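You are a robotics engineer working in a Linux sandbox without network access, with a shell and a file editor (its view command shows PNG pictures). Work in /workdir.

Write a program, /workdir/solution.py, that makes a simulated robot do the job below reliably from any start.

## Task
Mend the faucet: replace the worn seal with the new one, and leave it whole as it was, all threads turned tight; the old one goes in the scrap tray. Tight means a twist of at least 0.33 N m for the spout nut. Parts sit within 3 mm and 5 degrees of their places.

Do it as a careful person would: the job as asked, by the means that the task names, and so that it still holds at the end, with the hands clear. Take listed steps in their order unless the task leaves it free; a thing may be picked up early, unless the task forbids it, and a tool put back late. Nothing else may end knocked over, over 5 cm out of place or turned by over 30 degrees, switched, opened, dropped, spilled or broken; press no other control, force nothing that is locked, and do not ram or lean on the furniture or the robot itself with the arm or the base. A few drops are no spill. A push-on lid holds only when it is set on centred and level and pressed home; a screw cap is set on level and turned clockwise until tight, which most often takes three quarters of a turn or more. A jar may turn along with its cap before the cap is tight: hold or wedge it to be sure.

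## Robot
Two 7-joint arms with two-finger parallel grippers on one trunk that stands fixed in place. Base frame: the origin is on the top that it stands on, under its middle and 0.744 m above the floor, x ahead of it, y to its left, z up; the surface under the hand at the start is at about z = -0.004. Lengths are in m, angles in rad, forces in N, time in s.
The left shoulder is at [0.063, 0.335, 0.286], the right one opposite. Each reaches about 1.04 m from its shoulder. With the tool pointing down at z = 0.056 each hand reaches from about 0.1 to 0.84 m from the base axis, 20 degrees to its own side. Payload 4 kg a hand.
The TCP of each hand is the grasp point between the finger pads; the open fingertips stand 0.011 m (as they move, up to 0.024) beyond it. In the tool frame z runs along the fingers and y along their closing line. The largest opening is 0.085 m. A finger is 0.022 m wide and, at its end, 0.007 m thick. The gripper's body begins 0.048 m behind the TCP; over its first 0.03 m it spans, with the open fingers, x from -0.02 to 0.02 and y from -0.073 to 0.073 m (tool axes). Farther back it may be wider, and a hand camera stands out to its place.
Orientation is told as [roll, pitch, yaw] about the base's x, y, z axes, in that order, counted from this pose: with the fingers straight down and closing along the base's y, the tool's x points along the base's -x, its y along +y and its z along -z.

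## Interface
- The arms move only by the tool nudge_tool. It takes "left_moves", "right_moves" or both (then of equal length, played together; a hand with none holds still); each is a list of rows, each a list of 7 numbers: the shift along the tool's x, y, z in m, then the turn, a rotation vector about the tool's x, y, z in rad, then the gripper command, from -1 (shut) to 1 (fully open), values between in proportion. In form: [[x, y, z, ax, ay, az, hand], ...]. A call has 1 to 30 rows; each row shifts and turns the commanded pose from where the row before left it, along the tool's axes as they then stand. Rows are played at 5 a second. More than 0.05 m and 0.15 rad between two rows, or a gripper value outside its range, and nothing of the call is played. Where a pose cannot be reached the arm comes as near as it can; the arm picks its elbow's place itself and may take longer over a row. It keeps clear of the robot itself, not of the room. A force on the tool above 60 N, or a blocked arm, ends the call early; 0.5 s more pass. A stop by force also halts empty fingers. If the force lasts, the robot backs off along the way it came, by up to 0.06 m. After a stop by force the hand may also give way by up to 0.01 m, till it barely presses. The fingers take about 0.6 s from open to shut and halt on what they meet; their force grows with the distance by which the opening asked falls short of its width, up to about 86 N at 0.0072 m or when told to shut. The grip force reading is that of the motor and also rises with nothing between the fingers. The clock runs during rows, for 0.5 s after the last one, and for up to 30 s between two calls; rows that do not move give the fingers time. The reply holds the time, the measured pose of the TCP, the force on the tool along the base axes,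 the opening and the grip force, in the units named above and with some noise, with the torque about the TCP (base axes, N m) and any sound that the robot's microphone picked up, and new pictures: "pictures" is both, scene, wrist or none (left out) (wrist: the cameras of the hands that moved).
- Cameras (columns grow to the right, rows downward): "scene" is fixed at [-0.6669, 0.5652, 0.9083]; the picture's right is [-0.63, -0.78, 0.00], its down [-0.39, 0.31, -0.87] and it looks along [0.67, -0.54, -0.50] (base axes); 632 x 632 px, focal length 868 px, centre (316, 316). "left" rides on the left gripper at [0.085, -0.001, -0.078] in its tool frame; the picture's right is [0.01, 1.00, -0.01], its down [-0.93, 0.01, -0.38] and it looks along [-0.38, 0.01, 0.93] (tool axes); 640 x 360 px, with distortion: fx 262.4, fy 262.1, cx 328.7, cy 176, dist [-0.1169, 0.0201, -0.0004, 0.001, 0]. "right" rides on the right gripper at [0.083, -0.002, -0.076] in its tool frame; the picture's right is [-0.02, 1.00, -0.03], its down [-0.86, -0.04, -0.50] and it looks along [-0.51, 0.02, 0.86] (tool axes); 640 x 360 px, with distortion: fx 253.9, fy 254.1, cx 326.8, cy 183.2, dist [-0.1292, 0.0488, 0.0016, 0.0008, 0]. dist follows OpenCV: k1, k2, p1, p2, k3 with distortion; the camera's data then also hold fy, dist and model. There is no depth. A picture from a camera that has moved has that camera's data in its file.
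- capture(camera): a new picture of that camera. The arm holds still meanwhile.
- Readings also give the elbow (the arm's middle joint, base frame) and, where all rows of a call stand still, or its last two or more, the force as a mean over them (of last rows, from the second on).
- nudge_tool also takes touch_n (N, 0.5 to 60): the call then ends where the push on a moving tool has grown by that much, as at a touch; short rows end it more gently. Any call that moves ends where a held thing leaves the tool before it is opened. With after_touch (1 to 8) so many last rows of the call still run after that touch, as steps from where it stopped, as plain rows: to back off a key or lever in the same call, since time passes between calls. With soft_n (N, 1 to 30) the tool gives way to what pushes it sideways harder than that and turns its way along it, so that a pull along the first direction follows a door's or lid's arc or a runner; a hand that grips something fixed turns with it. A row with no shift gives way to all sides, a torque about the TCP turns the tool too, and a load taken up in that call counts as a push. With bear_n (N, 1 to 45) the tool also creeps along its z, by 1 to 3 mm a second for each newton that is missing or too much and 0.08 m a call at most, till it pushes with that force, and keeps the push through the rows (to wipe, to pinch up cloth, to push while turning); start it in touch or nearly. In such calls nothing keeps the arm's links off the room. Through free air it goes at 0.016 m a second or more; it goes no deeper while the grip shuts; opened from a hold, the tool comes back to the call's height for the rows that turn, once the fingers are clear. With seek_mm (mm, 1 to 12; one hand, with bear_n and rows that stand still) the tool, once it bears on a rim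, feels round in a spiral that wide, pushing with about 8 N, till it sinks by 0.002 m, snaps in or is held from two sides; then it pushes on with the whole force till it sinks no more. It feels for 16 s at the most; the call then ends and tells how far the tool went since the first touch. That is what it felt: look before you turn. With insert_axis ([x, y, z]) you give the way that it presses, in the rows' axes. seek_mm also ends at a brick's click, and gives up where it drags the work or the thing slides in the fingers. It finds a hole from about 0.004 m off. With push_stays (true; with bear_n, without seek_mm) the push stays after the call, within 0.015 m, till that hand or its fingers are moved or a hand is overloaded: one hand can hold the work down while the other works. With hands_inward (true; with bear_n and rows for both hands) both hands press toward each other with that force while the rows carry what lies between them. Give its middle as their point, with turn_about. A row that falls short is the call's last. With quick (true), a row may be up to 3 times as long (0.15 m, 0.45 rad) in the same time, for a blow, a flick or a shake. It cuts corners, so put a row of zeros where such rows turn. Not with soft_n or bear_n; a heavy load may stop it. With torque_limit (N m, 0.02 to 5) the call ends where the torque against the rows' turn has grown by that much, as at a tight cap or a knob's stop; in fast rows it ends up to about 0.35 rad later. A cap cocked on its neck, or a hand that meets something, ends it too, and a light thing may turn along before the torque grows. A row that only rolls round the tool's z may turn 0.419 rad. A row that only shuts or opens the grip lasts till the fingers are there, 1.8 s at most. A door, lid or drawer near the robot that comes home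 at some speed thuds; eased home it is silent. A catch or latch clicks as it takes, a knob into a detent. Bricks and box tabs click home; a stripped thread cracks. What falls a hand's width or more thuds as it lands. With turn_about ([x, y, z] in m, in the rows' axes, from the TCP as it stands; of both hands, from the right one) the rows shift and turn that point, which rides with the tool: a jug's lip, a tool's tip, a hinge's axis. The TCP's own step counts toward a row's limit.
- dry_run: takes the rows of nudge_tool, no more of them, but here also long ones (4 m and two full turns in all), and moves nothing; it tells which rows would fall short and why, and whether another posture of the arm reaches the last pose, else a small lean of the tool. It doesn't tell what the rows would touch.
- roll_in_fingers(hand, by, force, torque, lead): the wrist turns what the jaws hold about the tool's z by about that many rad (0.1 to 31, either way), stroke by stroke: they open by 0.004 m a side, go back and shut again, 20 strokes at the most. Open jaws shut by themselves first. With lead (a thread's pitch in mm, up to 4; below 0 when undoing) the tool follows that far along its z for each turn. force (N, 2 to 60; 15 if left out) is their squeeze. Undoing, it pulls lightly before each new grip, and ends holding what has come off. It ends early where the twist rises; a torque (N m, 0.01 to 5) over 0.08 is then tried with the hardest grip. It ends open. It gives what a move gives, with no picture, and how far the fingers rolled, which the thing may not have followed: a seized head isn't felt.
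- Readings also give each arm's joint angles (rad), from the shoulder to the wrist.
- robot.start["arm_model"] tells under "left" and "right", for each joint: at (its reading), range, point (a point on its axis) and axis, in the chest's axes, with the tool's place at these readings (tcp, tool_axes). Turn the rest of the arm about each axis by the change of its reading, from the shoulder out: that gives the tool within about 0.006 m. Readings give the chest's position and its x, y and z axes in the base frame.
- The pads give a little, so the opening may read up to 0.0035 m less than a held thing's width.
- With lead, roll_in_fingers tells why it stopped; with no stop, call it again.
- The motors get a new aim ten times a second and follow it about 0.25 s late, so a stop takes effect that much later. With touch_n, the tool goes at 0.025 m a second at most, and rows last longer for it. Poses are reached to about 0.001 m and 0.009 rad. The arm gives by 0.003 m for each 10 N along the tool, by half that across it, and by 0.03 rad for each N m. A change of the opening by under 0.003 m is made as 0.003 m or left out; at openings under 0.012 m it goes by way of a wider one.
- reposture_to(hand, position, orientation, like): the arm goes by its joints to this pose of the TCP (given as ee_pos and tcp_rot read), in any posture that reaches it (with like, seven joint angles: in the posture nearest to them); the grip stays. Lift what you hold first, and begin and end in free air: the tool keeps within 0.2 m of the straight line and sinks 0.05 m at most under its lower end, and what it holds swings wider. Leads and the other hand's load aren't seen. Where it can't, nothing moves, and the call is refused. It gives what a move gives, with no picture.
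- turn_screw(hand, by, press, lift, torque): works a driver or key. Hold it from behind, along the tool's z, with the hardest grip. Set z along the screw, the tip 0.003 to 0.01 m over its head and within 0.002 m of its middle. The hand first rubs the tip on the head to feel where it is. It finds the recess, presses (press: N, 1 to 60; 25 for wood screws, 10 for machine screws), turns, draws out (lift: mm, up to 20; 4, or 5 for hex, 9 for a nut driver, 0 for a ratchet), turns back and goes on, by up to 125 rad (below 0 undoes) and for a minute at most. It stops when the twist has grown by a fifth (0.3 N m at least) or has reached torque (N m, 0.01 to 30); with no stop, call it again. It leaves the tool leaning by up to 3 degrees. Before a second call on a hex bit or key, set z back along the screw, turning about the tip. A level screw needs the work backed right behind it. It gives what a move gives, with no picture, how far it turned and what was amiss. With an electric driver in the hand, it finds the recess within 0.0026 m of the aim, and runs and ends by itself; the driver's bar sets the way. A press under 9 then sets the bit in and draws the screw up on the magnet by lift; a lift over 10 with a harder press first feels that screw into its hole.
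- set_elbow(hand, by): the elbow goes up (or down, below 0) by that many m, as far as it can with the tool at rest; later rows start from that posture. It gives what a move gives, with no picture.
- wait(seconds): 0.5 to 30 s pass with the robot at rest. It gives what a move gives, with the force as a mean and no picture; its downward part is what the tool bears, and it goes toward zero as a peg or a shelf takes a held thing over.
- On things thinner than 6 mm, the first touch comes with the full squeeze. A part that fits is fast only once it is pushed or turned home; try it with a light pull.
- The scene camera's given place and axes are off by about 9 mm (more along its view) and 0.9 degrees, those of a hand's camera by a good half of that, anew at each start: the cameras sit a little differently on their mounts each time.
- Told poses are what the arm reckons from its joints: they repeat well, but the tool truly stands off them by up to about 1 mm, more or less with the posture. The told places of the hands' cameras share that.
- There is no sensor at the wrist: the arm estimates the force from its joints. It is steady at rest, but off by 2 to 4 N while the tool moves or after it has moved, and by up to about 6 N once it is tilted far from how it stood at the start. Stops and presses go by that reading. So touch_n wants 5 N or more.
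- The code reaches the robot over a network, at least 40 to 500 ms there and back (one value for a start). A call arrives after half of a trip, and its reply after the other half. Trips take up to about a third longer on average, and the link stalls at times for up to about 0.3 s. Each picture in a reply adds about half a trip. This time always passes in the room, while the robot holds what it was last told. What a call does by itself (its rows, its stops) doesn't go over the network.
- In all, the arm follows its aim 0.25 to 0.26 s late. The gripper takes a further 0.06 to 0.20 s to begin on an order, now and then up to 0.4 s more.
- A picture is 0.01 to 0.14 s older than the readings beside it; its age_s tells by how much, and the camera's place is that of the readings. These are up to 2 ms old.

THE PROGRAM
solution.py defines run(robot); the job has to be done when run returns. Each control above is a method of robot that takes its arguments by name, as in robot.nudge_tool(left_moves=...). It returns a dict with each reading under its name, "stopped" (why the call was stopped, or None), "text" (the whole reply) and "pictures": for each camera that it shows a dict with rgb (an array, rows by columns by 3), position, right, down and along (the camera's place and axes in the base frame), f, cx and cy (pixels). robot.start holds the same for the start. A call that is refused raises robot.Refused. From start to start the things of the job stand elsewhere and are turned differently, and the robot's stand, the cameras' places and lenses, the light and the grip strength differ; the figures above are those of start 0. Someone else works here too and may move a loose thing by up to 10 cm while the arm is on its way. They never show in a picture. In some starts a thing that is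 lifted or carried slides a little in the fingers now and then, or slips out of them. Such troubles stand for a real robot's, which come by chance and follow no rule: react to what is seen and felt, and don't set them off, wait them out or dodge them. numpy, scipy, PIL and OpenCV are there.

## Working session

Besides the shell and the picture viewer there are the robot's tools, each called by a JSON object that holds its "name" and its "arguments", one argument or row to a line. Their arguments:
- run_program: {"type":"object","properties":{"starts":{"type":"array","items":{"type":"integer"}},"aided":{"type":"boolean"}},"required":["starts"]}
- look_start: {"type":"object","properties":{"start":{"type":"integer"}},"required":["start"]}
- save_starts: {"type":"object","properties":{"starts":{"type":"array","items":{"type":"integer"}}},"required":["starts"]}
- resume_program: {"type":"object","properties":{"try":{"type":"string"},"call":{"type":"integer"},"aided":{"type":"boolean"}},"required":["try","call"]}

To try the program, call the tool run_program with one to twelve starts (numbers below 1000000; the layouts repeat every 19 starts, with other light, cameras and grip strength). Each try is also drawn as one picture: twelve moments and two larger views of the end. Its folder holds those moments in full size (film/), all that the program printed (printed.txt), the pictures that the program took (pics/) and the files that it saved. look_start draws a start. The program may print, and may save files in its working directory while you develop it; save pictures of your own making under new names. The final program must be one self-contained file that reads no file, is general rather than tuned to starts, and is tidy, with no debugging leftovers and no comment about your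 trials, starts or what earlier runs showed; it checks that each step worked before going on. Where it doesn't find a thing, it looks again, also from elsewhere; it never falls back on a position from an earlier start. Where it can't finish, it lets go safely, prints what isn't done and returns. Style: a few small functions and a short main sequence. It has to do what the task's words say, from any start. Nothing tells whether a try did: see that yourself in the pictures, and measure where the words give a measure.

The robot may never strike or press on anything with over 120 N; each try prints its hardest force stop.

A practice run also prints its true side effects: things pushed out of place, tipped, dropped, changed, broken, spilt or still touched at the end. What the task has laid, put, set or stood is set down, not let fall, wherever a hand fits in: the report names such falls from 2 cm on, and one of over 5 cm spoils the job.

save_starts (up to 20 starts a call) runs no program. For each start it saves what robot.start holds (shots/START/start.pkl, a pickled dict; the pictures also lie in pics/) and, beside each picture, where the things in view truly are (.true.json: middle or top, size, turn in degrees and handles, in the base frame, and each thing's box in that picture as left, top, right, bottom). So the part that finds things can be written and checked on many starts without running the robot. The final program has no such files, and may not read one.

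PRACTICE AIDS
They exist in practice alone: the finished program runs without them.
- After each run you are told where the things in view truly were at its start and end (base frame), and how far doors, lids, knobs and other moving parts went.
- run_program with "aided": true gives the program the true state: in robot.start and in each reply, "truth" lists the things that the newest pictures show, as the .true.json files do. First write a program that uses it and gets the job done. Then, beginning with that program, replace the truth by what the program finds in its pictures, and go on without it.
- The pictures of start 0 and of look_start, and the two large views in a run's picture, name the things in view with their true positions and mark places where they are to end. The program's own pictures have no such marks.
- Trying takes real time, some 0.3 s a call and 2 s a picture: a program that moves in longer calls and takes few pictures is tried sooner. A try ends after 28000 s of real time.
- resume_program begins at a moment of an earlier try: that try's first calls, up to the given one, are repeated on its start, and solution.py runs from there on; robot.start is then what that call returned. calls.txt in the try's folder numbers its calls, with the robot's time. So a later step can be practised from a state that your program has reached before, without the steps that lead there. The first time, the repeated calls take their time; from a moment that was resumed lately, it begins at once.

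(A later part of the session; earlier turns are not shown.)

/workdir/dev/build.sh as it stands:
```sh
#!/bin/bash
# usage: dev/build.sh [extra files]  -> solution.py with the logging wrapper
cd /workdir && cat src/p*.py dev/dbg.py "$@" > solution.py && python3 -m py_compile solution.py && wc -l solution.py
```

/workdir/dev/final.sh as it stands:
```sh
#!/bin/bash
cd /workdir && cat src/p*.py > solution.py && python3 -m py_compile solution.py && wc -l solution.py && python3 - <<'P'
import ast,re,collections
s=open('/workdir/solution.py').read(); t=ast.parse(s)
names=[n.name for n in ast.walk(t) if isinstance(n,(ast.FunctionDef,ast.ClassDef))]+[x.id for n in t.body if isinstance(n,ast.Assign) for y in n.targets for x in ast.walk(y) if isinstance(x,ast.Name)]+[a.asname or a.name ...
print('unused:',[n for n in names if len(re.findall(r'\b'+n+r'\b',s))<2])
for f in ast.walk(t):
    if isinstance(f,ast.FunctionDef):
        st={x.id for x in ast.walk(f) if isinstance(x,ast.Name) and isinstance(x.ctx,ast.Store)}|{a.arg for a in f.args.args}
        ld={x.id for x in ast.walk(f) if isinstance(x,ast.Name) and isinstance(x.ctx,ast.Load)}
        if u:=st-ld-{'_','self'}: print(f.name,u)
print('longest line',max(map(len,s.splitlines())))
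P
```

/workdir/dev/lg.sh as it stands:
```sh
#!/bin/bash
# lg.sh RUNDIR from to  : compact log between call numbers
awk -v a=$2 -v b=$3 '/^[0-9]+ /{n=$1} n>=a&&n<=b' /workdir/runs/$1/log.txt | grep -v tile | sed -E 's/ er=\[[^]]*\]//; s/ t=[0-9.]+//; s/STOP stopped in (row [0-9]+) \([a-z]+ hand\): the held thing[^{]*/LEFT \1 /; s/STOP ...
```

```bash
cd /workdir && sed -n 580,849p src/p6_job.py; cat dev/dbg.py
```

```text
    rise_clear(site, hand)
    lay_aside(site, hand, part)
    raise Misfit(f'the {part.name} did not come to rest on its seat')


def put_on(site, hand, part):
    lower_onto(site, hand, part)
    let_go(site, hand, part, 0.045)


def press_on(site, hand, part):
    """Sets a push fit on and presses it home with the fingertips."""
    hand.heard = ''
    put_on(site, hand, part)
    top = site.on_axis(part.seat + part.height) + fingertip(hand.jaws(sum(part.rims) - 0.007)) * UP
    hand.line(top + 0.02 * UP)
    for force in 46, 54:
        hand.sink(top[2] - 0.035, force, 0.0015, 1)
        hand.line(hand.p + 0.01 * UP)
        if 'snap' in hand.heard:
            return
    if hand.sink(top[2]) > 0.003:
        raise Astray(f'the {part.name} is not home')


def fit_lever(site, hand, lever):
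    """Presses the lever on and checks that it points as it did; a further try allows for how it has turned."""
    site.yaws[lever] = site.facing - site.skew
    press_on(site, hand, lever)
    dot = site.on_axis(DOT_Z)
    site.yaws[lever] = rod_bearing(circle(site, hand, dot), dot, HANDLE)
    if abs(off := wrap(site.yaws[lever] - site.facing)) > 2.5 * DEG:
        site.skew = np.clip(site.skew + 0.7 * off, -4 * DEG, 4 * DEG) * (abs(off) < 7 * DEG)
        raise Astray('the lever sits askew')


# ---------------------------------------------------------------- the nut

def full_stroke(site):
    """The yaws between which the hand can turn over the faucet."""
    return bearing(site.foot - site.hand.shoulder) + np.array([42, 318]) * DEG


def short_stroke(site):
    """The yaws between which the hand's camera stays away from the spout."""
    first, last = full_stroke(site)
    over = first + (site.yaws[SPOUT] + np.pi - first + 42 * DEG) % (2 * np.pi) - 42 * DEG
    return max((first, over - 65 * DEG), (over + 65 * DEG, last), key=np.diff)


def turn_nut(hand, angle):
    if stop := hand.play(hand.helix(angle, hand.p - angle * LEAD * UP)):
        raise Trouble(stop)


def new_grip(site, hand, angle, rise, force=NUT.force):
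    """Lets go of the nut, which has risen that far from its seat, and takes it again with the hand turned."""
    hand.jaws(site.scale * NUT.width + 0.011)
    hand.fly(hand.helix(angle, grasp(NUT, site.on_axis(NUT.seat) + rise * UP, 0)[0]))
    grip(site, hand, NUT._replace(force=force))


def unscrew(site, hand):
    """Turns the nut off its thread and counts the strokes."""
    site.yaws[NUT], last = full_stroke(site)
    stroke = last - site.yaws[NUT]
    straddle(site, hand, NUT, over_faucet(site, hand, NUT) + site.strokes * stroke * LEAD * UP, 0.012)
    grip(site, hand, NUT)
    while site.strokes < 20:
        turn_nut(hand, -stroke)
        if comes_along(hand, 0.005, 0.002):
            return lift_off(site, hand, NUT)
        site.strokes += 1
        new_grip(site, hand, stroke, site.strokes * stroke * LEAD)
    raise Trouble('the spout nut does not come off')


def steady_spout(site, helper):
    """The helping hand keeps the spout pointing as it did, since the nut drags it along."""
    yaw = site.yaws[SPOUT]
    crest = site.on_axis(0.138) + site.scale * 0.121 * heading(yaw)
    slants = [attitude(yaw + np.pi, pitch * DEG, roll * DEG) for pitch in (-20, -30) for roll in (0, -15, 15)]
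    p, R = site.roomiest(helper, [(crest - 0.0085 * R[:, 2], R) for R in slants], ['column', SPOUT.name])
    helper.jaws(0.06)
    helper.travel(p + 0.045 * UP, R)
    straddle(site, helper, SPOUT, p, 0.04)
    helper.jaws(site.scale * SPOUT.width + 0.001)


def tighten(site, hand):
    """Turns the nut step by step, gripping harder if the pads slip. The twist is read only roughly, so it has to pass what is asked by far."""
    left = stroke = np.ptp(short_stroke(site))
    readings, twist, force = [], 0, NUT.force
    for enough in np.linspace(1.9, 1.2, 240) * TIGHT:
        angle = 0.25 if twist < 0.25 else 0.08
        if angle > left:
            force *= 1.4 if twist > 0.4 else 1
            new_grip(site, hand, left - stroke, 0.001, force)
            left = stroke
        turn_nut(hand, angle)
        left -= angle
        readings.append(hand.read('ft_torque')[2])
        *_, second, twist = np.sort([0, *readings[-6:]]) - np.clip(np.median(readings[:15]), -0.1, 0.3)
        if second > enough or twist > 2.7 * TIGHT:
            return
    raise Trouble('the spout nut does not get tight')


def screw_on(site, hand, nut):
    """Sets the nut on its thread, lets it settle, runs it down and tightens it."""
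    site.yaws[nut], last = full_stroke(site)
    stroke = last - site.yaws[nut]
    lower_onto(site, hand, nut, 0.0095)
    for left in range(site.strokes + 1, 2, -1):
        new_grip(site, hand, -stroke, left * stroke * LEAD)
        hand.play([(hand.p - 0.001 * UP, hand.R)])
        turn_nut(hand, stroke)
    new_grip(site, hand, site.yaws[nut] - short_stroke(site)[1], 0.002)
    steady_spout(site, site.helper)
    tighten(site, hand)
    let_go(site, hand, nut, 0.07)
    let_go(site, site.helper, SPOUT, 0.05)
    site.make_way(hand)


# ---------------------------------------------------------------- a fallen lever or spout

def meetings(giver, taker, part, lie):
    """Pairs of poses in the air, the easiest first: one hand holds a part as it lay, the other has its rod from the part's top."""
    origin, axes = lying(part, lie)
    (p, R), (q, S) = (grasp(hold, 0, 0) for hold in (giver.load, SHAPES[part].by_rod))
    turns = (attitude(yaw, pitch * DEG, -lie[2] / 2 * DEG) @ DOWN for yaw in YAWS for pitch in (0, -25, 25))
    pairs = [((MEETING + T @ p, T @ R), (MEETING + T @ (origin + axes @ q), T @ axes @ S)) for T in turns]
    pairs = [pair for pair in pairs if pair[0][1][1, 2] * giver.side < -0.4 > pair[1][1][1, 2] * taker.side]
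    return sorted(pairs, key=lambda pair: -min(giver.ease(*pair[0]), taker.ease(*pair[1])))[:12]


def hand_over(site, holder, part, lie):
    """Passes a part to the other hand; gives the hand that holds it in the end."""
    other, = (hand for hand in site.hands if hand is not holder)
    holder.park()
    other.jaws(0.05)
    for offer, (p, R) in meetings(holder, other, part, lie):
        if holder.swing(*offer) and other.swing(p - 0.1 * R[:, 2], R):
            break
    else:
        raise Trouble(f'the {part.name} cannot be turned upright')
    with suppress(Trouble):
        other.line(p, touch_n=10)
        grip(site, other, SHAPES[part].by_rod)
        holder, other = other, holder
    other.jaws(other.read('finger_gap') + 0.02)
    other.load = None
    other.line(other.p - 0.1 * other.R[:, 2])
    other.swing_aside()
    holder.swing_aside()
    return holder


def stand_up(site, hand, part):
    """Takes the lever or the spout by its hub as it has fallen and lays it upright in the open, where this hand can get at it."""
    place, yaw, lie = find_fallen(site, part)
    site.note_place(part, place, yaw)
    site.room.clear_above(place - 2 * CELL * UP, 0.07)
    arm, hub = best_hold(site, part._replace(width=lie[3]))
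    site.make_way(arm)
    arm.jaws(hub.width + 0.02)
    p = hover(site, arm, hub)
    for spare in 0.02, 0.01, 0.003:
        if straddle(site, arm, hub, p, spare):
            break
    grip(site, arm, hub._replace(hold=tuple(hub.hold + (p - arm.p) @ arm.R)))
    site.end_search()
    arm.line(arm.p + 0.04 * UP)
    if lie[2]:
        arm = hand_over(site, arm, part, lie)
    lay_aside(site, arm, arm.load, [(hand, part)])


# ---------------------------------------------------------------- the job

def rise_clear(site, hand):
    """Draws a hand that is at the faucet straight up over its top."""
    if site.scale and apart(hand.p, site.foot) < 0.1 and hand.p[2] < 0.24:
        hand.line(at_height(hand.p, 0.24), 0.02)


def recover(site, part):
    """Frees the hand that has lost or missed a part and notes where it fell; one lost over the stem most likely slid down it."""
    hand = max(site.hands, key=lambda hand: (part.name == getattr(hand.load, 'name', None), apart(hand.p, hand.aside[0])))
    if hand.load and apart(place := at_height(hand.p + hand.R @ hand.load.hold, site.foot[2]), site.foot) > 0.02:
        site.note_place(part, place)
    let_go(site, hand, part._replace(width=max(part.width, hand.read('finger_gap'))), 0.01, 0.018)
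    rise_clear(site, hand)


def move(site, hand, part, put):
    """Takes a part from where it is and puts it somewhere; if it goes astray, it is looked for and taken again."""
    missing = False
    for _ in range(12):
        taken = False
        try:
            if missing and part.length:
                stand_up(site, hand, part)
            elif missing:
                site.note_place(part, search(site, part))
            missing = False
            site.make_way(hand)
            if not hand.load:
                take(site, hand, part)
            taken = True
            site.forget_place(part)
            put(site, hand, hand.load)
            return rise_clear(site, hand)
        except Misfit:
            continue
        except Astray:
            if hand.load and not part.force and hand.read('finger_force') > 2.2:
                continue  # the robot can take a seal's slide for its loss
            was_held = taken or hand.load
            recover(site, part)
            missing = part.name in site.places or not was_held
    raise Trouble(f'the {part.name} could not be brought to its place')


def give_up(site, hand):
    """Sets down what a hand holds, unless the faucet bears it, and takes the hand out of the way."""
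    if hand.load:
        underside = hand.p + hand.R @ hand.load.hold
        if apart(underside, site.foot) > 0.02 or underside[2] > site.on_axis(OVER_STEM - 0.012)[2]:
            lay_aside(site, hand, hand.load)
    hand.jaws(hand.read('finger_gap') + 0.012)
    rise_clear(site, hand)
    hand.park()


def mend(site):
    survey(site)
    dot = find_faucet(site)
    map_bench(site, dot)
    feel_bench(site, dot)
    hand, helper = site.hand, site.helper
    nearer = min(site.hands, key=lambda arm: apart(arm.shoulder, dot))  # a stretched arm is too weak for the push fits
    keep_room(site, hand, NEW_SEAL)
    move(site, nearer, LEVER, lay_aside)
    move(site, nearer, DOME, lay_aside)
    lay_out(site, hand, NEW_SEAL)
    keep_room(site, hand, NEW_SEAL)
    move(site, hand, NUT, lay_aside)
    move(site, hand, RING, lay_aside)
    move(site, helper, SPOUT, hold_aside)
    move(site, hand, WORN_SEAL, scrap)
    move(site, hand, NEW_SEAL, slip_on)
    move(site, helper, SPOUT, fit_spout)
    move(site, hand, RING, put_on)
    move(site, hand, NUT, screw_on)
    move(site, nearer, DOME, press_on)
    move(site, nearer, LEVER, fit_lever)
    nearer.park()


def run(robot):
    site = Site(robot)
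    try:
        mend(site)
    except (Trouble, ValueError, robot.Refused) as trouble:
        for hand in sorted(site.hands, key=lambda hand: -apart(hand.p, hand.aside[0])):
            with suppress(Trouble, ValueError, robot.Refused):
                give_up(site, hand)
        print(f'The faucet is not mended: {trouble}. Parts that are off it: {", ".join(site.places) or "none"}.')


# ================= development wrapper =================
import pickle, inspect, traceback, time
np.set_printoptions(precision=3, suppress=True, linewidth=200)
def f1(v, k=1, n=1): return '[' + ' '.join(f'{x*k:.{n}f}' for x in v) + ']'
class Spy:
    def __init__(s, robot):
        s.robot, s.start, s.Refused = robot, robot.start, robot.Refused
        s.out = open('log.txt', 'w'); s.n = 0; s.T = {}; s.pics = []; s.calls = []; s.last = robot.start; s.site = None
        s.truth(robot.start); s.T0 = dict(s.T)
        for h in 'right', 'left':
            if h in (robot.start.get('pictures') or {}): s.keep(h, robot.start, 'start')
    def log(s, *a): print(*a, file=s.out, flush=True)
    def pose(s, h): return np.array(s.last[h + '_ee_pos']), attitude(*np.array(s.last[h + '_tcp_rot'])[::-1])
    def keep(s, h, r, tag):
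        s.pics.append(dict(tag=tag, n=s.n, hand=h, pic=r['pictures'][h], pose=s.pose(h), gap=s.last[h + '_finger_gap'], truth=list(s.T.values())))
    def truth(s, r):
        for t in r.get('truth') or []:
            if 'centre' not in t or 'tile' in t['name']: continue
            o = s.T.get(t['name']); s.T[t['name']] = t
            c = np.array(t['centre'])
            if o is None or np.abs(c - o['centre']).max() > 0.0003 or t.get('tilt') != o.get('tilt') or t.get('yaw') != o.get('yaw'):
                h = min(('left', 'right'), key=lambda h: np.linalg.norm(s.pose(h)[0] - c)); p, R = s.pose(h)
                s.log('        *', t['name'], f1(c, 1e3, 0), 'yaw', t.get('yaw'), 'tilt', t.get('tilt'), *(('in', h[0], f1(R.T @ (c - p), 1e3)) if np.linalg.norm(c - p) < 0.07 else ()))
    def __getattr__(s, name):
        def call(**kw):
            fr = inspect.currentframe().f_back; names = []; part = ''
            while fr and fr.f_code.co_name not in ('run', 'mend'):
                names.append(fr.f_code.co_name)
                if hasattr(fr.f_locals.get('part'), 'name'): part = part or fr.f_locals['part'].name.replace('worn seal', 'worn').split()[-1]
                fr = fr.f_back
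            tag = '/'.join(n for n in names[::-1] if n not in ('play', 'fly', '<lambda>', 'move', 'take', 'experiment')) + (':' + part if part else '')
            s.n += 1
            try: r = getattr(s.robot, name)(**kw)
            except Exception as e:
                s.log(s.n, tag, 'EXC', repr(e)); raise
            if name == 'capture':
                s.log(s.n, tag, 'pic', len(s.pics)); s.truth(r); s.keep(kw['camera'], r, tag) if kw['camera'] != 'scene' else 0; return r
            if name == 'dry_run': return r
            s.last = r
            h = kw.get('hand') or ('left' if 'left_moves' in kw else 'right')
            H = [x for x in s.site.hands if x.name == h][0]; p, R = s.pose(h)
            opts = {k: v for k, v in kw.items() if not k.endswith('_moves') and name == 'nudge_tool'}
            ex = {k: v for k, v in r.items() if not k.startswith(('left_', 'right_', 'chest', 'stopped', 'left joints', 'right joints')) and k not in ('t', 'text', 'pictures', 'truth', 'arm_model')}
            s.calls.append(dict(n=s.n, tag=tag, name=name, hand=h, kw=kw, reply={k: v for k, v in r.items() if k != 'pictures'}, belief=(H.p, H.R)))
            s.log(s.n, f"t={r['t']} {tag} {h[0]} p={f1(p,1e3)} a={f1(angles(R),1/DEG,0)} e={f1(p-H.p,1e3)} er={f1(Rotation.from_matrix(R@H.R.T).as_rotvec(),1e3,0)} F={f1(r[h+'_force'],1,0)} Tz={r[h+'_ft_torque'][2]:.2f} g={r[h+'_finger_gap']*1e3:.1f}/{H.opening*1e3:.1f} ff={r[h+'_finger_force']:.1f}",
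                  'q=' + f1(r[h + '_joint angles']) if 'travel' in tag else '', ('STOP ' + r['stopped'][:150]) if r['stopped'] else '', ex or '')
            s.truth(r)
            return r
        return call
    def verdict(s):
        T, T0 = s.T, s.T0
        if not T0: return
        out = []
        for n in 'faucet lever', 'trim dome', 'spout nut', 'slip ring', 'spout', 'new seal':
            o = T0.get('worn seal' if n == 'new seal' else n)
            if o is None or n not in T: continue
            d = np.array(T[n]['centre']) - o['centre']
            out.append(f"{n.split()[-1]} {np.linalg.norm(d)*1e3:.0f}" + (f"/{(T[n]['yaw']-o['yaw']+90)%180-90:.0f}d" if n in ('faucet lever', 'spout') else ''))
        print(f"t={s.last['t']}", *out)
_init = Site.__init__
def _spied(self, robot):
    SPY.site = self; _init(self, robot)
Site.__init__ = _spied
_roomiest = Site.roomiest
def _logged(self, hand, poses, *a, **k):
    p, R = _roomiest(self, hand, poses, *a, **k)
    SPY.log('   roomiest', f1(p, 1e3, 0), f1(angles(R), 1 / DEG, 0), 'margin %.3f ease %.2f' % (self.margin(hand, p, R, *a), hand.ease(p, R)))
    return p, R
Site.roomiest = _logged
_recover = recover
def recover(site, part):
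    import sys
    print(f'[{SPY.n}] astray {part.name}:', str(sys.exc_info()[1])[:60]); SPY.log('   ASTRAY', part.name, sys.exc_info()[1])
    _recover(site, part)
_sight = sight
def sight(site, view, part):
    r = _sight(site, view, part); p, yaws = site.places[part.name]; t = SPY.T.get(part.name)
    c = p + (0.039 if part is LEVER else 0.0797 if part is SPOUT else 0) * site.scale * heading(yaws[0])
    SPY.log('   sighted', r, part.name, f1(p, 1e3), f'{yaws[0]/DEG:.1f}', *(('err', f1((c - t['centre'])[:2], 1e3)) if t else ()))
    return r
_search = search
def search(site, part):
    r = _search(site, part); t = SPY.T.get(part.name)
    SPY.log('   searched', part.name, f1(r, 1e3, 0), *(('true', f1(t['centre'], 1e3, 0)) if t else ()))
    return r
_fp = fallen_pose
def fallen_pose(site, views, part, *a):
    r = score, place, yaw, lie = _fp(site, views, part, *a); t = SPY.T.get(part.name); o, M = lying(part, lie)
    c = place + attitude(yaw) @ DOWN @ (o + M @ ((0.034, 0, 0.0205) if part is LEVER else (0.0735, 0, 0.0395))) * site.scale
    msg = 'fallen', f'{score:.2f}', f1(place, 1e3, 0), f'{yaw/DEG:.0f}', lie[2], *(('err', f1(c - t['centre'], 1e3, 0), t['tilt']) if t else ())
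    SPY.log('  ', *msg); print(*msg[:2], *msg[4:])
    return r
_run = run
def run(robot):
    global SPY
    SPY = Spy(robot)
    try: (globals().get('experiment') or _run)(SPY)
    except Exception: print(traceback.format_exc()[-900:])
    SPY.verdict()
    site = SPY.site
    state = dict(foot=site.foot, scale=site.scale, yaws={k.name: v for k, v in site.yaws.items()}, mounts={h.name: h.mount for h in site.hands}, bench={h.name: getattr(h, 'bench', None) for h in site.hands}, work=site.hand.name)
    SPY.log('state', state)
    pickle.dump(SPY.pics, open('views.pkl', 'wb')); pickle.dump(dict(calls=SPY.calls, state=state, T0=SPY.T0), open('calls.pkl', 'wb'))
def _hub(f, top):
    def g(site, view, near):
        c = f(site, view, near); t = SPY.T.get('spout'); ex = ()
        if t:
            s = site.scale; out = heading(t['yaw'] * DEG); out = out * np.sign(out @ heading(site.yaws[SPOUT])); th = t['tilt'] * DEG
            ax = np.cos(th) * UP + np.sin(th) * out; o = np.cos(th) * out - np.sin(th) * UP
            tb = np.array(t['centre']) - s * 0.0735 * o - s * (0.1135 - 0.074) * ax
            ex = 'true', f1(tb + s * 0.053 * ax * top - site.foot, 1e3), t['tilt']
        SPY.log('   ring', 'top' if top else 'bot', f1(c - site.foot, 1e3), *ex)
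        return c
    return g
hub_top, hub_bottom = _hub(hub_top, 1), _hub(hub_bottom, 0)
_mi = Misfit.__init__
def _misfit(self, why):
    print(f'[{SPY.n}] misfit', why); SPY.log('   MISFIT', why); _mi(self, why)
Misfit.__init__ = _misfit
_bl = Blocked.__init__
def _blocked(self, why):
    print(f'[{SPY.n}] blocked', why[:90]); _bl(self, why)
Blocked.__init__ = _blocked
```

```bash
cd /workdir && dev/build.sh dev/e25.py && df -h /workdir | tail -1 && du -sh runs && free -m
```

```text
1615 solution.py
/dev/vda        252G   12G   70G  14% /
9.0G	runs
               total        used        free      shared  buff/cache   available
Mem:            3983         377        3448          13         399        3606
Swap:              0           0           0
```

{"name": "run_program", "arguments": {
  "starts": [276,279,282,283,284,285,286,287,288,289],
  "aided": true
}}

```text
start 276: the program ran to its end; ended at 1298 s after 481 calls; force stops 0; side effects: none; picture: runs/055_start276/film.png
truly, at the start (base frame, m): new seal middle [0.227, -0.056, 0.003], turned 86.0 degrees; spout middle [0.594, -0.11, 0.106], turned -25.0 degrees; slip ring middle [0.53, -0.081, 0.126], turned 170.0 degrees; spout nut middle [0.53, -0.081, 0.137], turned 170.0 degrees; trim dome middle [0.53, -0.081, 0.154], turned 170.0 degrees; faucet lever middle [0.525, -0.112, 0.184], turned 170.0 degrees; worn seal middle [0.53, -0.081, 0.065], turned 170.0 degrees; scrap tray top [0.376, 0.137, 0.002], turned -23.0 degrees; leaflet middle [0.47, -0.308, 0.131], turned 169.0 degrees; scrap tray middle [0.376, 0.137, 0.01], turned -23.0 degrees
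truly, at the end (base frame, m): new seal middle [0.53, -0.081, 0.065], turned 138.0 degrees; spout middle [0.594, -0.109, 0.106], turned -24.0 degrees; slip ring middle [0.53, -0.08, 0.126], turned 170.0 degrees; spout nut middle [0.53, -0.081, 0.137], turned 35.0 degrees; trim dome middle [0.53, -0.081, 0.154], turned 158.0 degrees; faucet lever middle [0.525, -0.112, 0.184], turned 169.0 degrees; worn seal middle [0.374, 0.142, 0.007], turned 26.0 degrees; scrap tray top [0.376, 0.137, 0.002], turned -23.0 degrees; leaflet middle [0.47, -0.308, 0.131], turned 169.0 degrees
[443] astray faucet lever: the lever sits askew
t=1297.9 lever 0/-1d dome 0 nut 0 ring 1 spout 1/1d seal 0

start 279: the program ran to its end; ended at 1085 s after 435 calls; force stops 0; side effects: none; picture: runs/055_start279/film.png
truly, at the start (base frame, m): new seal middle [0.139, -0.003, 0.001], turned -52.0 degrees; spout middle [0.343, 0.178, 0.105], turned 61.0 degrees; slip ring middle [0.308, 0.116, 0.126], turned -104.0 degrees; spout nut middle [0.308, 0.117, 0.137], turned -104.0 degrees; trim dome middle [0.308, 0.117, 0.154], turned -104.0 degrees; faucet lever middle [0.339, 0.108, 0.184], turned -104.0 degrees; worn seal middle [0.308, 0.117, 0.063], turned -104.0 degrees; scrap tray top [0.325, -0.131, 0.001], turned -108.0 degrees; leaflet middle [0.48, -0.188, 0.132], turned -105.0 degrees; box of waffle mix middle [0.588, 0.265, 0.092], turned -124.0 degrees; scrap tray middle [0.325, -0.131, 0.01], turned -108.0 degrees
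truly, at the end (base frame, m): new seal middle [0.308, 0.117, 0.063], turned 145.0 degrees; spout middle [0.343, 0.177, 0.105], turned 60.0 degrees; slip ring middle [0.308, 0.116, 0.126], turned -105.0 degrees; spout nut middle [0.308, 0.117, 0.137], turned -6.0 degrees; trim dome middle [0.308, 0.117, 0.154], turned -105.0 degrees; faucet lever middle [0.34, 0.109, 0.184], turned -103.0 degrees; worn seal middle [0.329, -0.131, 0.006], turned -122.0 degrees; scrap tray top [0.325, -0.131, 0.001], turned -108.0 degrees; yellow triangle tile middle [0.35, 0.477, 0.003], turned 93.0 degrees
t=1085.3 lever 1/1d dome 0 nut 0 ring 0 spout 1/-1d seal 0

start 282: the program ran to its end; ended at 1256 s after 497 calls; force stops 0; side effects: none; picture: runs/055_start282/film.png
truly, at the start (base frame, m): new seal middle [0.683, 0.169, 0.005], turned 17.0 degrees; spout middle [0.588, -0.082, 0.112], turned -19.0 degrees; slip ring middle [0.519, -0.059, 0.133], turned 176.0 degrees; spout nut middle [0.519, -0.059, 0.144], turned 176.0 degrees; trim dome middle [0.519, -0.059, 0.161], turned 176.0 degrees; faucet lever middle [0.517, -0.092, 0.193], turned 176.0 degrees; worn seal middle [0.519, -0.059, 0.068], turned 176.0 degrees; scrap tray top [0.301, -0.136, 0.004], turned 173.0 degrees; laundry detergent middle [0.368, 0.079, 0.143], turned -55.0 degrees; leaflet middle [0.403, -0.334, 0.125], turned 173.0 degrees
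truly, at the end (base frame, m): new seal middle [0.519, -0.058, 0.068], turned -128.0 degrees; spout middle [0.588, -0.081, 0.112], turned -19.0 degrees; slip ring middle [0.519, -0.058, 0.133], turned -175.0 degrees; spout nut middle [0.519, -0.059, 0.144], turned 72.0 degrees; trim dome middle [0.519, -0.059, 0.161], turned 169.0 degrees; faucet lever middle [0.517, -0.092, 0.193], turned 175.0 degrees; worn seal middle [0.296, -0.139, 0.009], turned 156.0 degrees; scrap tray top [0.301, -0.136, 0.004], turned 173.0 degrees; leaflet middle [0.403, -0.334, 0.125], turned 173.0 degrees
[288] misfit the spout did not go onto the column
t=1256.3 lever 0/-1d dome 0 nut 0 ring 1 spout 1/0d seal 1

start 283: the program ran to its end; ended at 1073 s after 454 calls; force stops 0; side effects: none; picture: runs/055_start283/film.png
truly, at the start (base frame, m): new seal middle [0.142, 0.001, -0.003], turned 43.0 degrees; spout middle [0.35, 0.198, 0.098], turned 73.0 degrees; slip ring middle [0.329, 0.133, 0.119], turned -92.0 degrees; spout nut middle [0.329, 0.132, 0.13], turned 85.0 degrees; trim dome middle [0.329, 0.132, 0.146], turned -92.0 degrees; faucet lever middle [0.361, 0.131, 0.175], turned -92.0 degrees; worn seal middle [0.329, 0.132, 0.058], turned -92.0 degrees; scrap tray top [0.397, -0.105, -0.003], turned -83.0 degrees; leaflet middle [0.589, -0.105, 0.134], turned -90.0 degrees; scrap tray middle [0.397, -0.105, 0.006], turned -83.0 degrees; box of waffle mix middle [0.308, -0.384, 0.088], turned 115.0 degrees
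truly, at the end (base frame, m): new seal middle [0.329, 0.133, 0.058], turned -98.0 degrees; spout middle [0.349, 0.198, 0.099], turned 73.0 degrees; slip ring middle [0.329, 0.131, 0.118], turned -93.0 degrees; spout nut middle [0.329, 0.132, 0.129], turned -6.0 degrees; trim dome middle [0.329, 0.132, 0.146], turned -92.0 degrees; faucet lever middle [0.361, 0.131, 0.175], turned -92.0 degrees; worn seal middle [0.397, -0.106, 0.002], turned -106.0 degrees; scrap tray top [0.397, -0.105, -0.003], turned -83.0 degrees; box of waffle mix middle [0.308, -0.384, 0.088], turned 115.0 degrees
t=1072.8 lever 0/0d dome 0 nut 1 ring 2 spout 1/0d seal 1

start 284: the program ran to its end; ended at 1174 s after 467 calls; force stops 0; side effects: none; picture: runs/055_start284/film.png
truly, at the start (base frame, m): new seal middle [0.187, 0.139, -0.003], turned -95.0 degrees; spout middle [0.309, 0.07, 0.097], turned 60.0 degrees; slip ring middle [0.275, 0.01, 0.119], turned -105.0 degrees; spout nut middle [0.275, 0.01, 0.13], turned -142.0 degrees; trim dome middle [0.275, 0.01, 0.145], turned -105.0 degrees; faucet lever middle [0.305, 0.002, 0.175], turned -105.0 degrees; worn seal middle [0.275, 0.01, 0.057], turned -105.0 degrees; scrap tray top [0.226, -0.131, -0.004], turned 74.0 degrees; leaflet middle [0.447, -0.148, 0.118], turned -102.0 degrees
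truly, at the end (base frame, m): new seal middle [0.275, 0.01, 0.057], turned -155.0 degrees; spout middle [0.309, 0.069, 0.098], turned 60.0 degrees; slip ring middle [0.274, 0.009, 0.118], turned -121.0 degrees; spout nut middle [0.275, 0.01, 0.129], turned -170.0 degrees; trim dome middle [0.275, 0.01, 0.145], turned -105.0 degrees; faucet lever middle [0.306, 0.003, 0.175], turned -103.0 degrees; worn seal middle [0.228, -0.129, 0.001], turned 62.0 degrees; scrap tray top [0.226, -0.131, -0.004], turned 74.0 degrees; can of peach halves middle [0.397, -0.493, 0.047], turned -63.0 degrees
t=1174.1 lever 1/2d dome 0 nut 1 ring 2 spout 1/0d seal 0

start 285: the program ran to its end; ended at 1168 s after 475 calls; force stops 0; side effects: none; picture: runs/055_start285/film.png
truly, at the start (base frame, m): new seal middle [0.112, -0.19, 0.001], turned 76.0 degrees; spout middle [0.378, 0.083, 0.109], turned 85.0 degrees; slip ring middle [0.371, 0.01, 0.13], turned -80.0 degrees; spout nut middle [0.371, 0.01, 0.142], turned -80.0 degrees; trim dome middle [0.371, 0.01, 0.159], turned -80.0 degrees; faucet lever middle [0.404, 0.015, 0.191], turned -80.0 degrees; worn seal middle [0.371, 0.01, 0.065], turned -80.0 degrees; scrap tray top [0.465, -0.177, -0.001], turned -86.0 degrees; scrap tray middle [0.465, -0.177, 0.008], turned -86.0 degrees
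truly, at the end (base frame, m): new seal middle [0.371, 0.009, 0.065], turned 165.0 degrees; spout middle [0.377, 0.083, 0.109], turned 85.0 degrees; slip ring middle [0.37, 0.009, 0.13], turned -23.0 degrees; spout nut middle [0.371, 0.01, 0.142], turned 95.0 degrees; trim dome middle [0.371, 0.01, 0.159], turned -78.0 degrees; faucet lever middle [0.404, 0.016, 0.191], turned -80.0 degrees; worn seal middle [0.467, -0.176, 0.004], turned -86.0 degrees; scrap tray top [0.465, -0.177, -0.001], turned -86.0 degrees; book winter cooking middle [0.632, -0.457, 0.096], turned -100.0 degrees; white diamond tile middle [0.368, 0.465, 0.002], turned -70.0 degrees
[259] astray slip ring: the slip ring is not in the fingers
t=1167.8 lever 1/0d dome 0 nut 0 ring 1 spout 1/0d seal 1

start 286: the program ran to its end; ended at 1595 s after 604 calls; force stops 0; side effects: none; picture: runs/055_start286/film.png
truly, at the start (base frame, m): new seal middle [0.441, 0.056, 0.001], turned -137.0 degrees; spout middle [0.374, 0.148, 0.102], turned 33.0 degrees; slip ring middle [0.316, 0.11, 0.124], turned -132.0 degrees; spout nut middle [0.315, 0.11, 0.136], turned -57.0 degrees; trim dome middle [0.315, 0.11, 0.151], turned -132.0 degrees; faucet lever middle [0.339, 0.088, 0.181], turned -132.0 degrees; worn seal middle [0.315, 0.109, 0.062], turned -132.0 degrees; scrap tray top [0.241, -0.111, 0.0], turned -146.0 degrees; leaflet middle [0.49, -0.11, 0.135], turned -131.0 degrees
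truly, at the end (base frame, m): new seal middle [0.315, 0.11, 0.062], turned -155.0 degrees; spout middle [0.374, 0.147, 0.104], turned 32.0 degrees; slip ring middle [0.315, 0.11, 0.124], turned -107.0 degrees; spout nut middle [0.315, 0.11, 0.134], turned 56.0 degrees; trim dome middle [0.315, 0.11, 0.151], turned 158.0 degrees; faucet lever middle [0.339, 0.088, 0.181], turned -133.0 degrees; worn seal middle [0.239, -0.112, 0.005], turned 122.0 degrees; scrap tray top [0.241, -0.111, 0.0], turned -146.0 degrees
[69] astray faucet lever: the faucet lever is not in the fingers
[77] astray faucet lever: the faucet lever is not in the fingers
fallen 0.41 180 err [3 -0 0] 169
fallen 0.58 180 err [1 1 0] 169
[357] astray spout nut: stopped in row 7 (right hand): the held thing left the tool;
[515] astray trim dome: the trim dome is not in the fingers
t=1595.0 lever 0/-1d dome 0 nut 2 ring 1 spout 2/-1d seal 1

start 287: the program ran to its end; ended at 1173 s after 442 calls; force stops 0; side effects: none; picture: runs/055_start287/film.png
truly, at the start (base frame, m): new seal middle [0.514, -0.367, 0.0], turned 151.0 degrees; spout middle [0.325, 0.054, 0.107], turned 70.0 degrees; slip ring middle [0.3, -0.014, 0.127], turned -95.0 degrees; spout nut middle [0.3, -0.014, 0.139], turned -95.0 degrees; trim dome middle [0.3, -0.014, 0.156], turned -95.0 degrees; faucet lever middle [0.333, -0.017, 0.187], turned -95.0 degrees; worn seal middle [0.3, -0.014, 0.064], turned -95.0 degrees; leaflet middle [0.52, -0.089, 0.13], turned -93.0 degrees
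truly, at the end (base frame, m): new seal middle [0.301, -0.014, 0.064], turned 31.0 degrees; spout middle [0.325, 0.054, 0.107], turned 69.0 degrees; slip ring middle [0.3, -0.014, 0.127], turned -97.0 degrees; spout nut middle [0.3, -0.014, 0.139], turned -145.0 degrees; trim dome middle [0.3, -0.014, 0.156], turned -95.0 degrees; faucet lever middle [0.333, -0.015, 0.187], turned -93.0 degrees; worn seal middle [0.128, -0.193, 0.005], turned -172.0 degrees; scrap tray top [0.129, -0.191, 0.0], turned -86.0 degrees
[355] astray trim dome: the trim dome is not in the fingers
t=1173.2 lever 2/2d dome 0 nut 0 ring 0 spout 0/-1d seal 1

start 288: the program ran to its end; ended at 1127 s after 442 calls; force stops 0; side effects: none; picture: runs/055_start288/film.png
truly, at the start (base frame, m): new seal middle [0.174, -0.251, -0.002], turned 78.0 degrees; spout middle [0.379, 0.225, 0.103], turned 61.0 degrees; slip ring middle [0.344, 0.163, 0.123], turned -104.0 degrees; spout nut middle [0.344, 0.163, 0.134], turned -104.0 degrees; trim dome middle [0.344, 0.163, 0.151], turned -104.0 degrees; faucet lever middle [0.376, 0.155, 0.182], turned -104.0 degrees; worn seal middle [0.344, 0.163, 0.06], turned -104.0 degrees; scrap tray top [0.32, -0.035, -0.003], turned -11.0 degrees; leaflet middle [0.555, 0.008, 0.13], turned -96.0 degrees
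truly, at the end (base frame, m): new seal middle [0.344, 0.163, 0.06], turned -112.0 degrees; spout middle [0.379, 0.225, 0.102], turned 61.0 degrees; slip ring middle [0.344, 0.162, 0.123], turned -97.0 degrees; spout nut middle [0.344, 0.163, 0.134], turned -104.0 degrees; trim dome middle [0.344, 0.163, 0.151], turned -105.0 degrees; faucet lever middle [0.376, 0.156, 0.182], turned -102.0 degrees; worn seal middle [0.319, -0.038, 0.002], turned 134.0 degrees; scrap tray top [0.32, -0.035, -0.003], turned -11.0 degrees
[87] astray trim dome: stopped in row 2 (left hand): the held thing left the tool; 
t=1126.6 lever 1/2d dome 0 nut 0 ring 1 spout 1/0d seal 0

start 289: the program ran to its end; ended at 1247 s after 467 calls; force stops 0; side effects: none; picture: runs/055_start289/film.png
truly, at the start (base frame, m): spout middle [0.294, -0.101, 0.097], turned 66.0 degrees; slip ring middle [0.266, -0.163, 0.117], turned -99.0 degrees; spout nut middle [0.266, -0.163, 0.128], turned -99.0 degrees; trim dome middle [0.266, -0.163, 0.144], turned -99.0 degrees; faucet lever middle [0.297, -0.168, 0.174], turned -99.0 degrees; worn seal middle [0.266, -0.163, 0.057], turned -99.0 degrees; scrap tray top [0.264, -0.306, -0.004], turned 88.0 degrees; book winter cooking middle [0.403, -0.643, 0.092], turned -59.0 degrees; leaflet middle [0.521, -0.244, 0.118], turned -105.0 degrees
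truly, at the end (base frame, m): new seal middle [0.266, -0.164, 0.057], turned 104.0 degrees; spout middle [0.294, -0.101, 0.097], turned 65.0 degrees; slip ring middle [0.265, -0.164, 0.117], turned -101.0 degrees; spout nut middle [0.266, -0.163, 0.128], turned 39.0 degrees; trim dome middle [0.266, -0.163, 0.144], turned -100.0 degrees; faucet lever middle [0.297, -0.167, 0.174], turned -98.0 degrees; worn seal middle [0.261, -0.305, 0.0], turned 138.0 degrees; scrap tray top [0.264, -0.306, -0.004], turned 88.0 degrees; book winter cooking middle [0.403, -0.643, 0.092], turned -59.0 degrees
t=1246.5 lever 1/1d dome 0 nut 0 ring 1 spout 0/-1d seal 1
```

```bash
cd /workdir && cat dev/lh.sh && dev/lh.sh runs/055_start286 350 372 190; grep tighten runs/055_start286/log.txt | tail -12 | cut -c1-170
```

```text
#!/bin/bash
/workdir/dev/lg.sh $1 $2 $3 400 | grep -v "look_round" | sed -E 's/ q=\[[^]]*\]//; s/ Tz=[-0-9.]+//; s/faucet //g; s/stand_up\///; s/:(lever|spout)//; s/\/follow_route//; s/ e=\[[^]]*\]//' | cut -c1-${4:-190}

487 t=1282.6 screw_on/tighten/turn_nut:nut r p=[315.0 110.1 153.6] a=[-39 0 0] e=[-0.2 0.9 0.4] er=[-2 3 3] F=[-0 -1 -0] Tz=-0.12 g=45.1/37.8 ff=55.3   
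488 t=1283.5 screw_on/tighten/turn_nut:nut r p=[315.1 110.1 153.5] a=[-53 0 -0] e=[-0.1 0.9 0.4] er=[0 4 3] F=[-0 -0 2] Tz=0.01 g=45.1/37.8 ff=54.5   
489 t=1284.4 screw_on/tighten/turn_nut:nut r p=[315.2 110.2 153.4] a=[-68 0 0] e=[0.0 1.0 0.4] er=[-0 3 2] F=[3 3 -1] Tz=-0.06 g=45.1/37.8 ff=55.2   
490 t=1286.7 screw_on/tighten/new_grip/jaws:nut r p=[315.2 110.2 153.4] a=[-68 0 0] e=[0.0 1.0 0.4] er=[-0 3 2] F=[0 -1 -1] Tz=-0.10 g=57.1/56.6 ff=0.2   
491 t=1288.5 screw_on/tighten/new_grip:nut r p=[316.1 109.1 153.5] a=[18 -0 0] e=[0.9 -0.1 -0.0] er=[0 0 1] F=[-0 -1 -0] Tz=-0.06 g=57.1/56.6 ff=0.1   
492 t=1290.1 screw_on/tighten/new_grip/grip/jaws:nut r p=[315.0 109.7 153.5] a=[18 -0 0] e=[-0.4 0.5 -0.0] er=[1 -1 5] F=[0 1 -1] Tz=0.06 g=45.6/37.8 ff=56.0   
493 t=1291.0 screw_on/tighten/turn_nut:nut r p=[315.1 109.8 153.5] a=[4 0 0] e=[-0.3 0.6 0.1] er=[-0 3 5] F=[1 -2 2] Tz=-0.25 g=45.6/37.8 ff=55.6   
494 t=1291.9 screw_on/tighten/turn_nut:nut r p=[315.1 109.9 153.4] a=[-11 0 0] e=[-0.3 0.7 0.1] er=[-0 4 -2] F=[1 -1 3] Tz=-0.07 g=45.6/37.8 ff=55.4   
495 t=1292.8 screw_on/tighten/turn_nut:nut r p=[315.1 109.9 153.3] a=[-25 0 0] e=[-0.3 0.7 0.1] er=[1 4 2] F=[2 1 2] Tz=-0.04 g=45.6/37.8 ff=55.9   
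496 t=1293.7 screw_on/tighten/turn_nut:nut r p=[315.1 110.0 153.2] a=[-39 0 0] e=[-0.3 0.8 0.1] er=[-2 2 8] F=[2 0 3] Tz=0.05 g=45.6/37.8 ff=55.9   
497 t=1294.6 screw_on/tighten/turn_nut:nut r p=[315.1 110.0 153.1] a=[-52 0 0] e=[-0.3 0.8 0.1] er=[3 2 31] F=[5 3 -1] Tz=0.64 g=45.6/37.8 ff=55.5   
498 t=1295.5 screw_on/tighten/turn_nut:nut r p=[315.1 110.0 152.9] a=[-56 -0 0] e=[-0.3 0.8 -0.1] er=[-2 -3 33] F=[2 0 0] Tz=0.93 g=45.6/37.8 ff=56.1   awk: fatal: cannot open file `/workdir/runs/runs/055_start286/log.txt' for reading: No such file or directory
```

View /workdir/runs/055_start286/film.png

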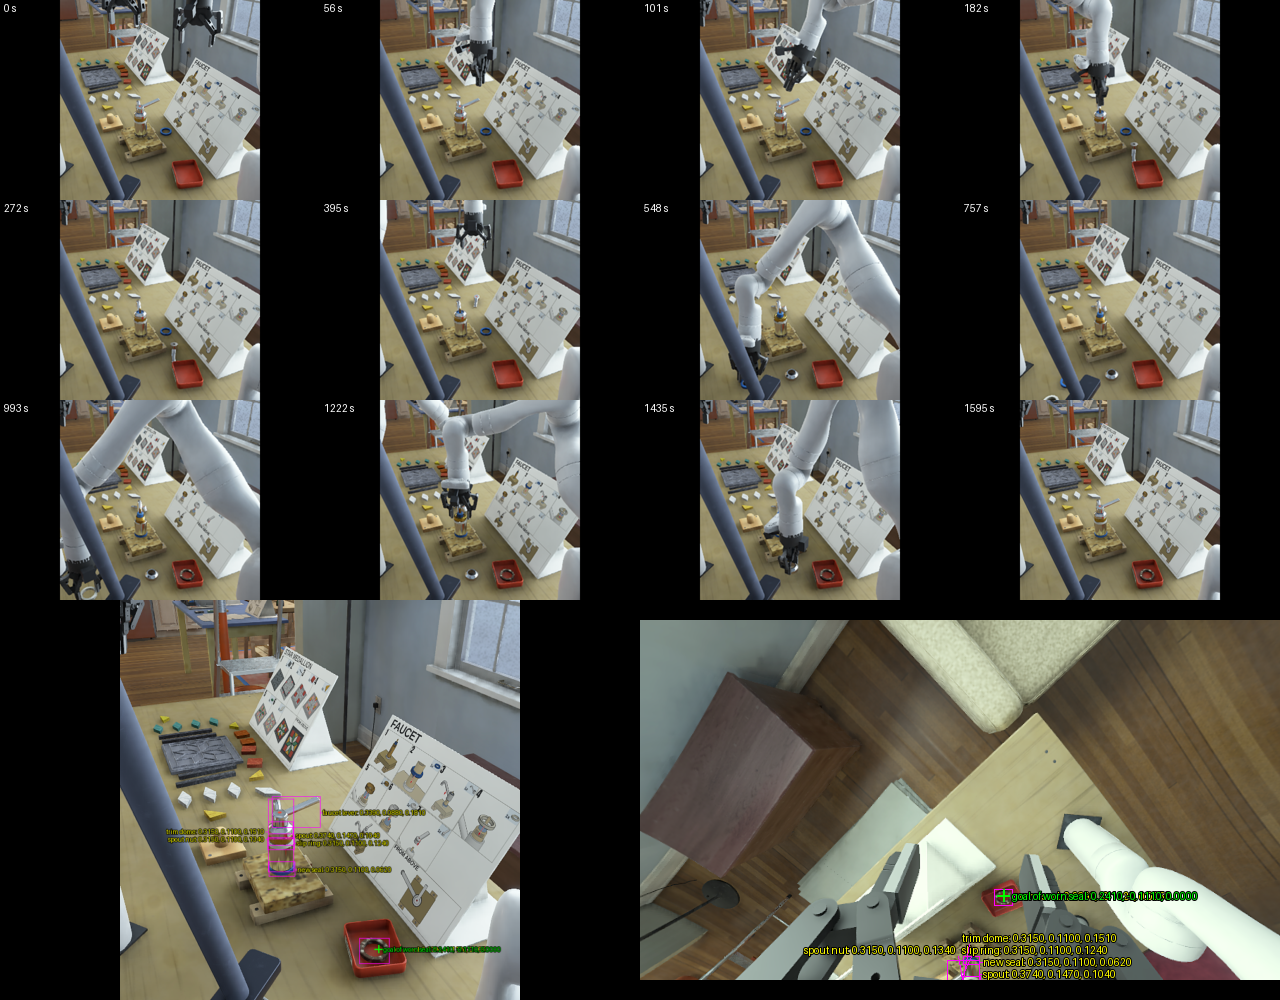

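```bash
cd /workdir && dev/final.sh && cp solution.py old/solution_056.py
```

```text
1430 solution.py
unused: []
longest line 149
```

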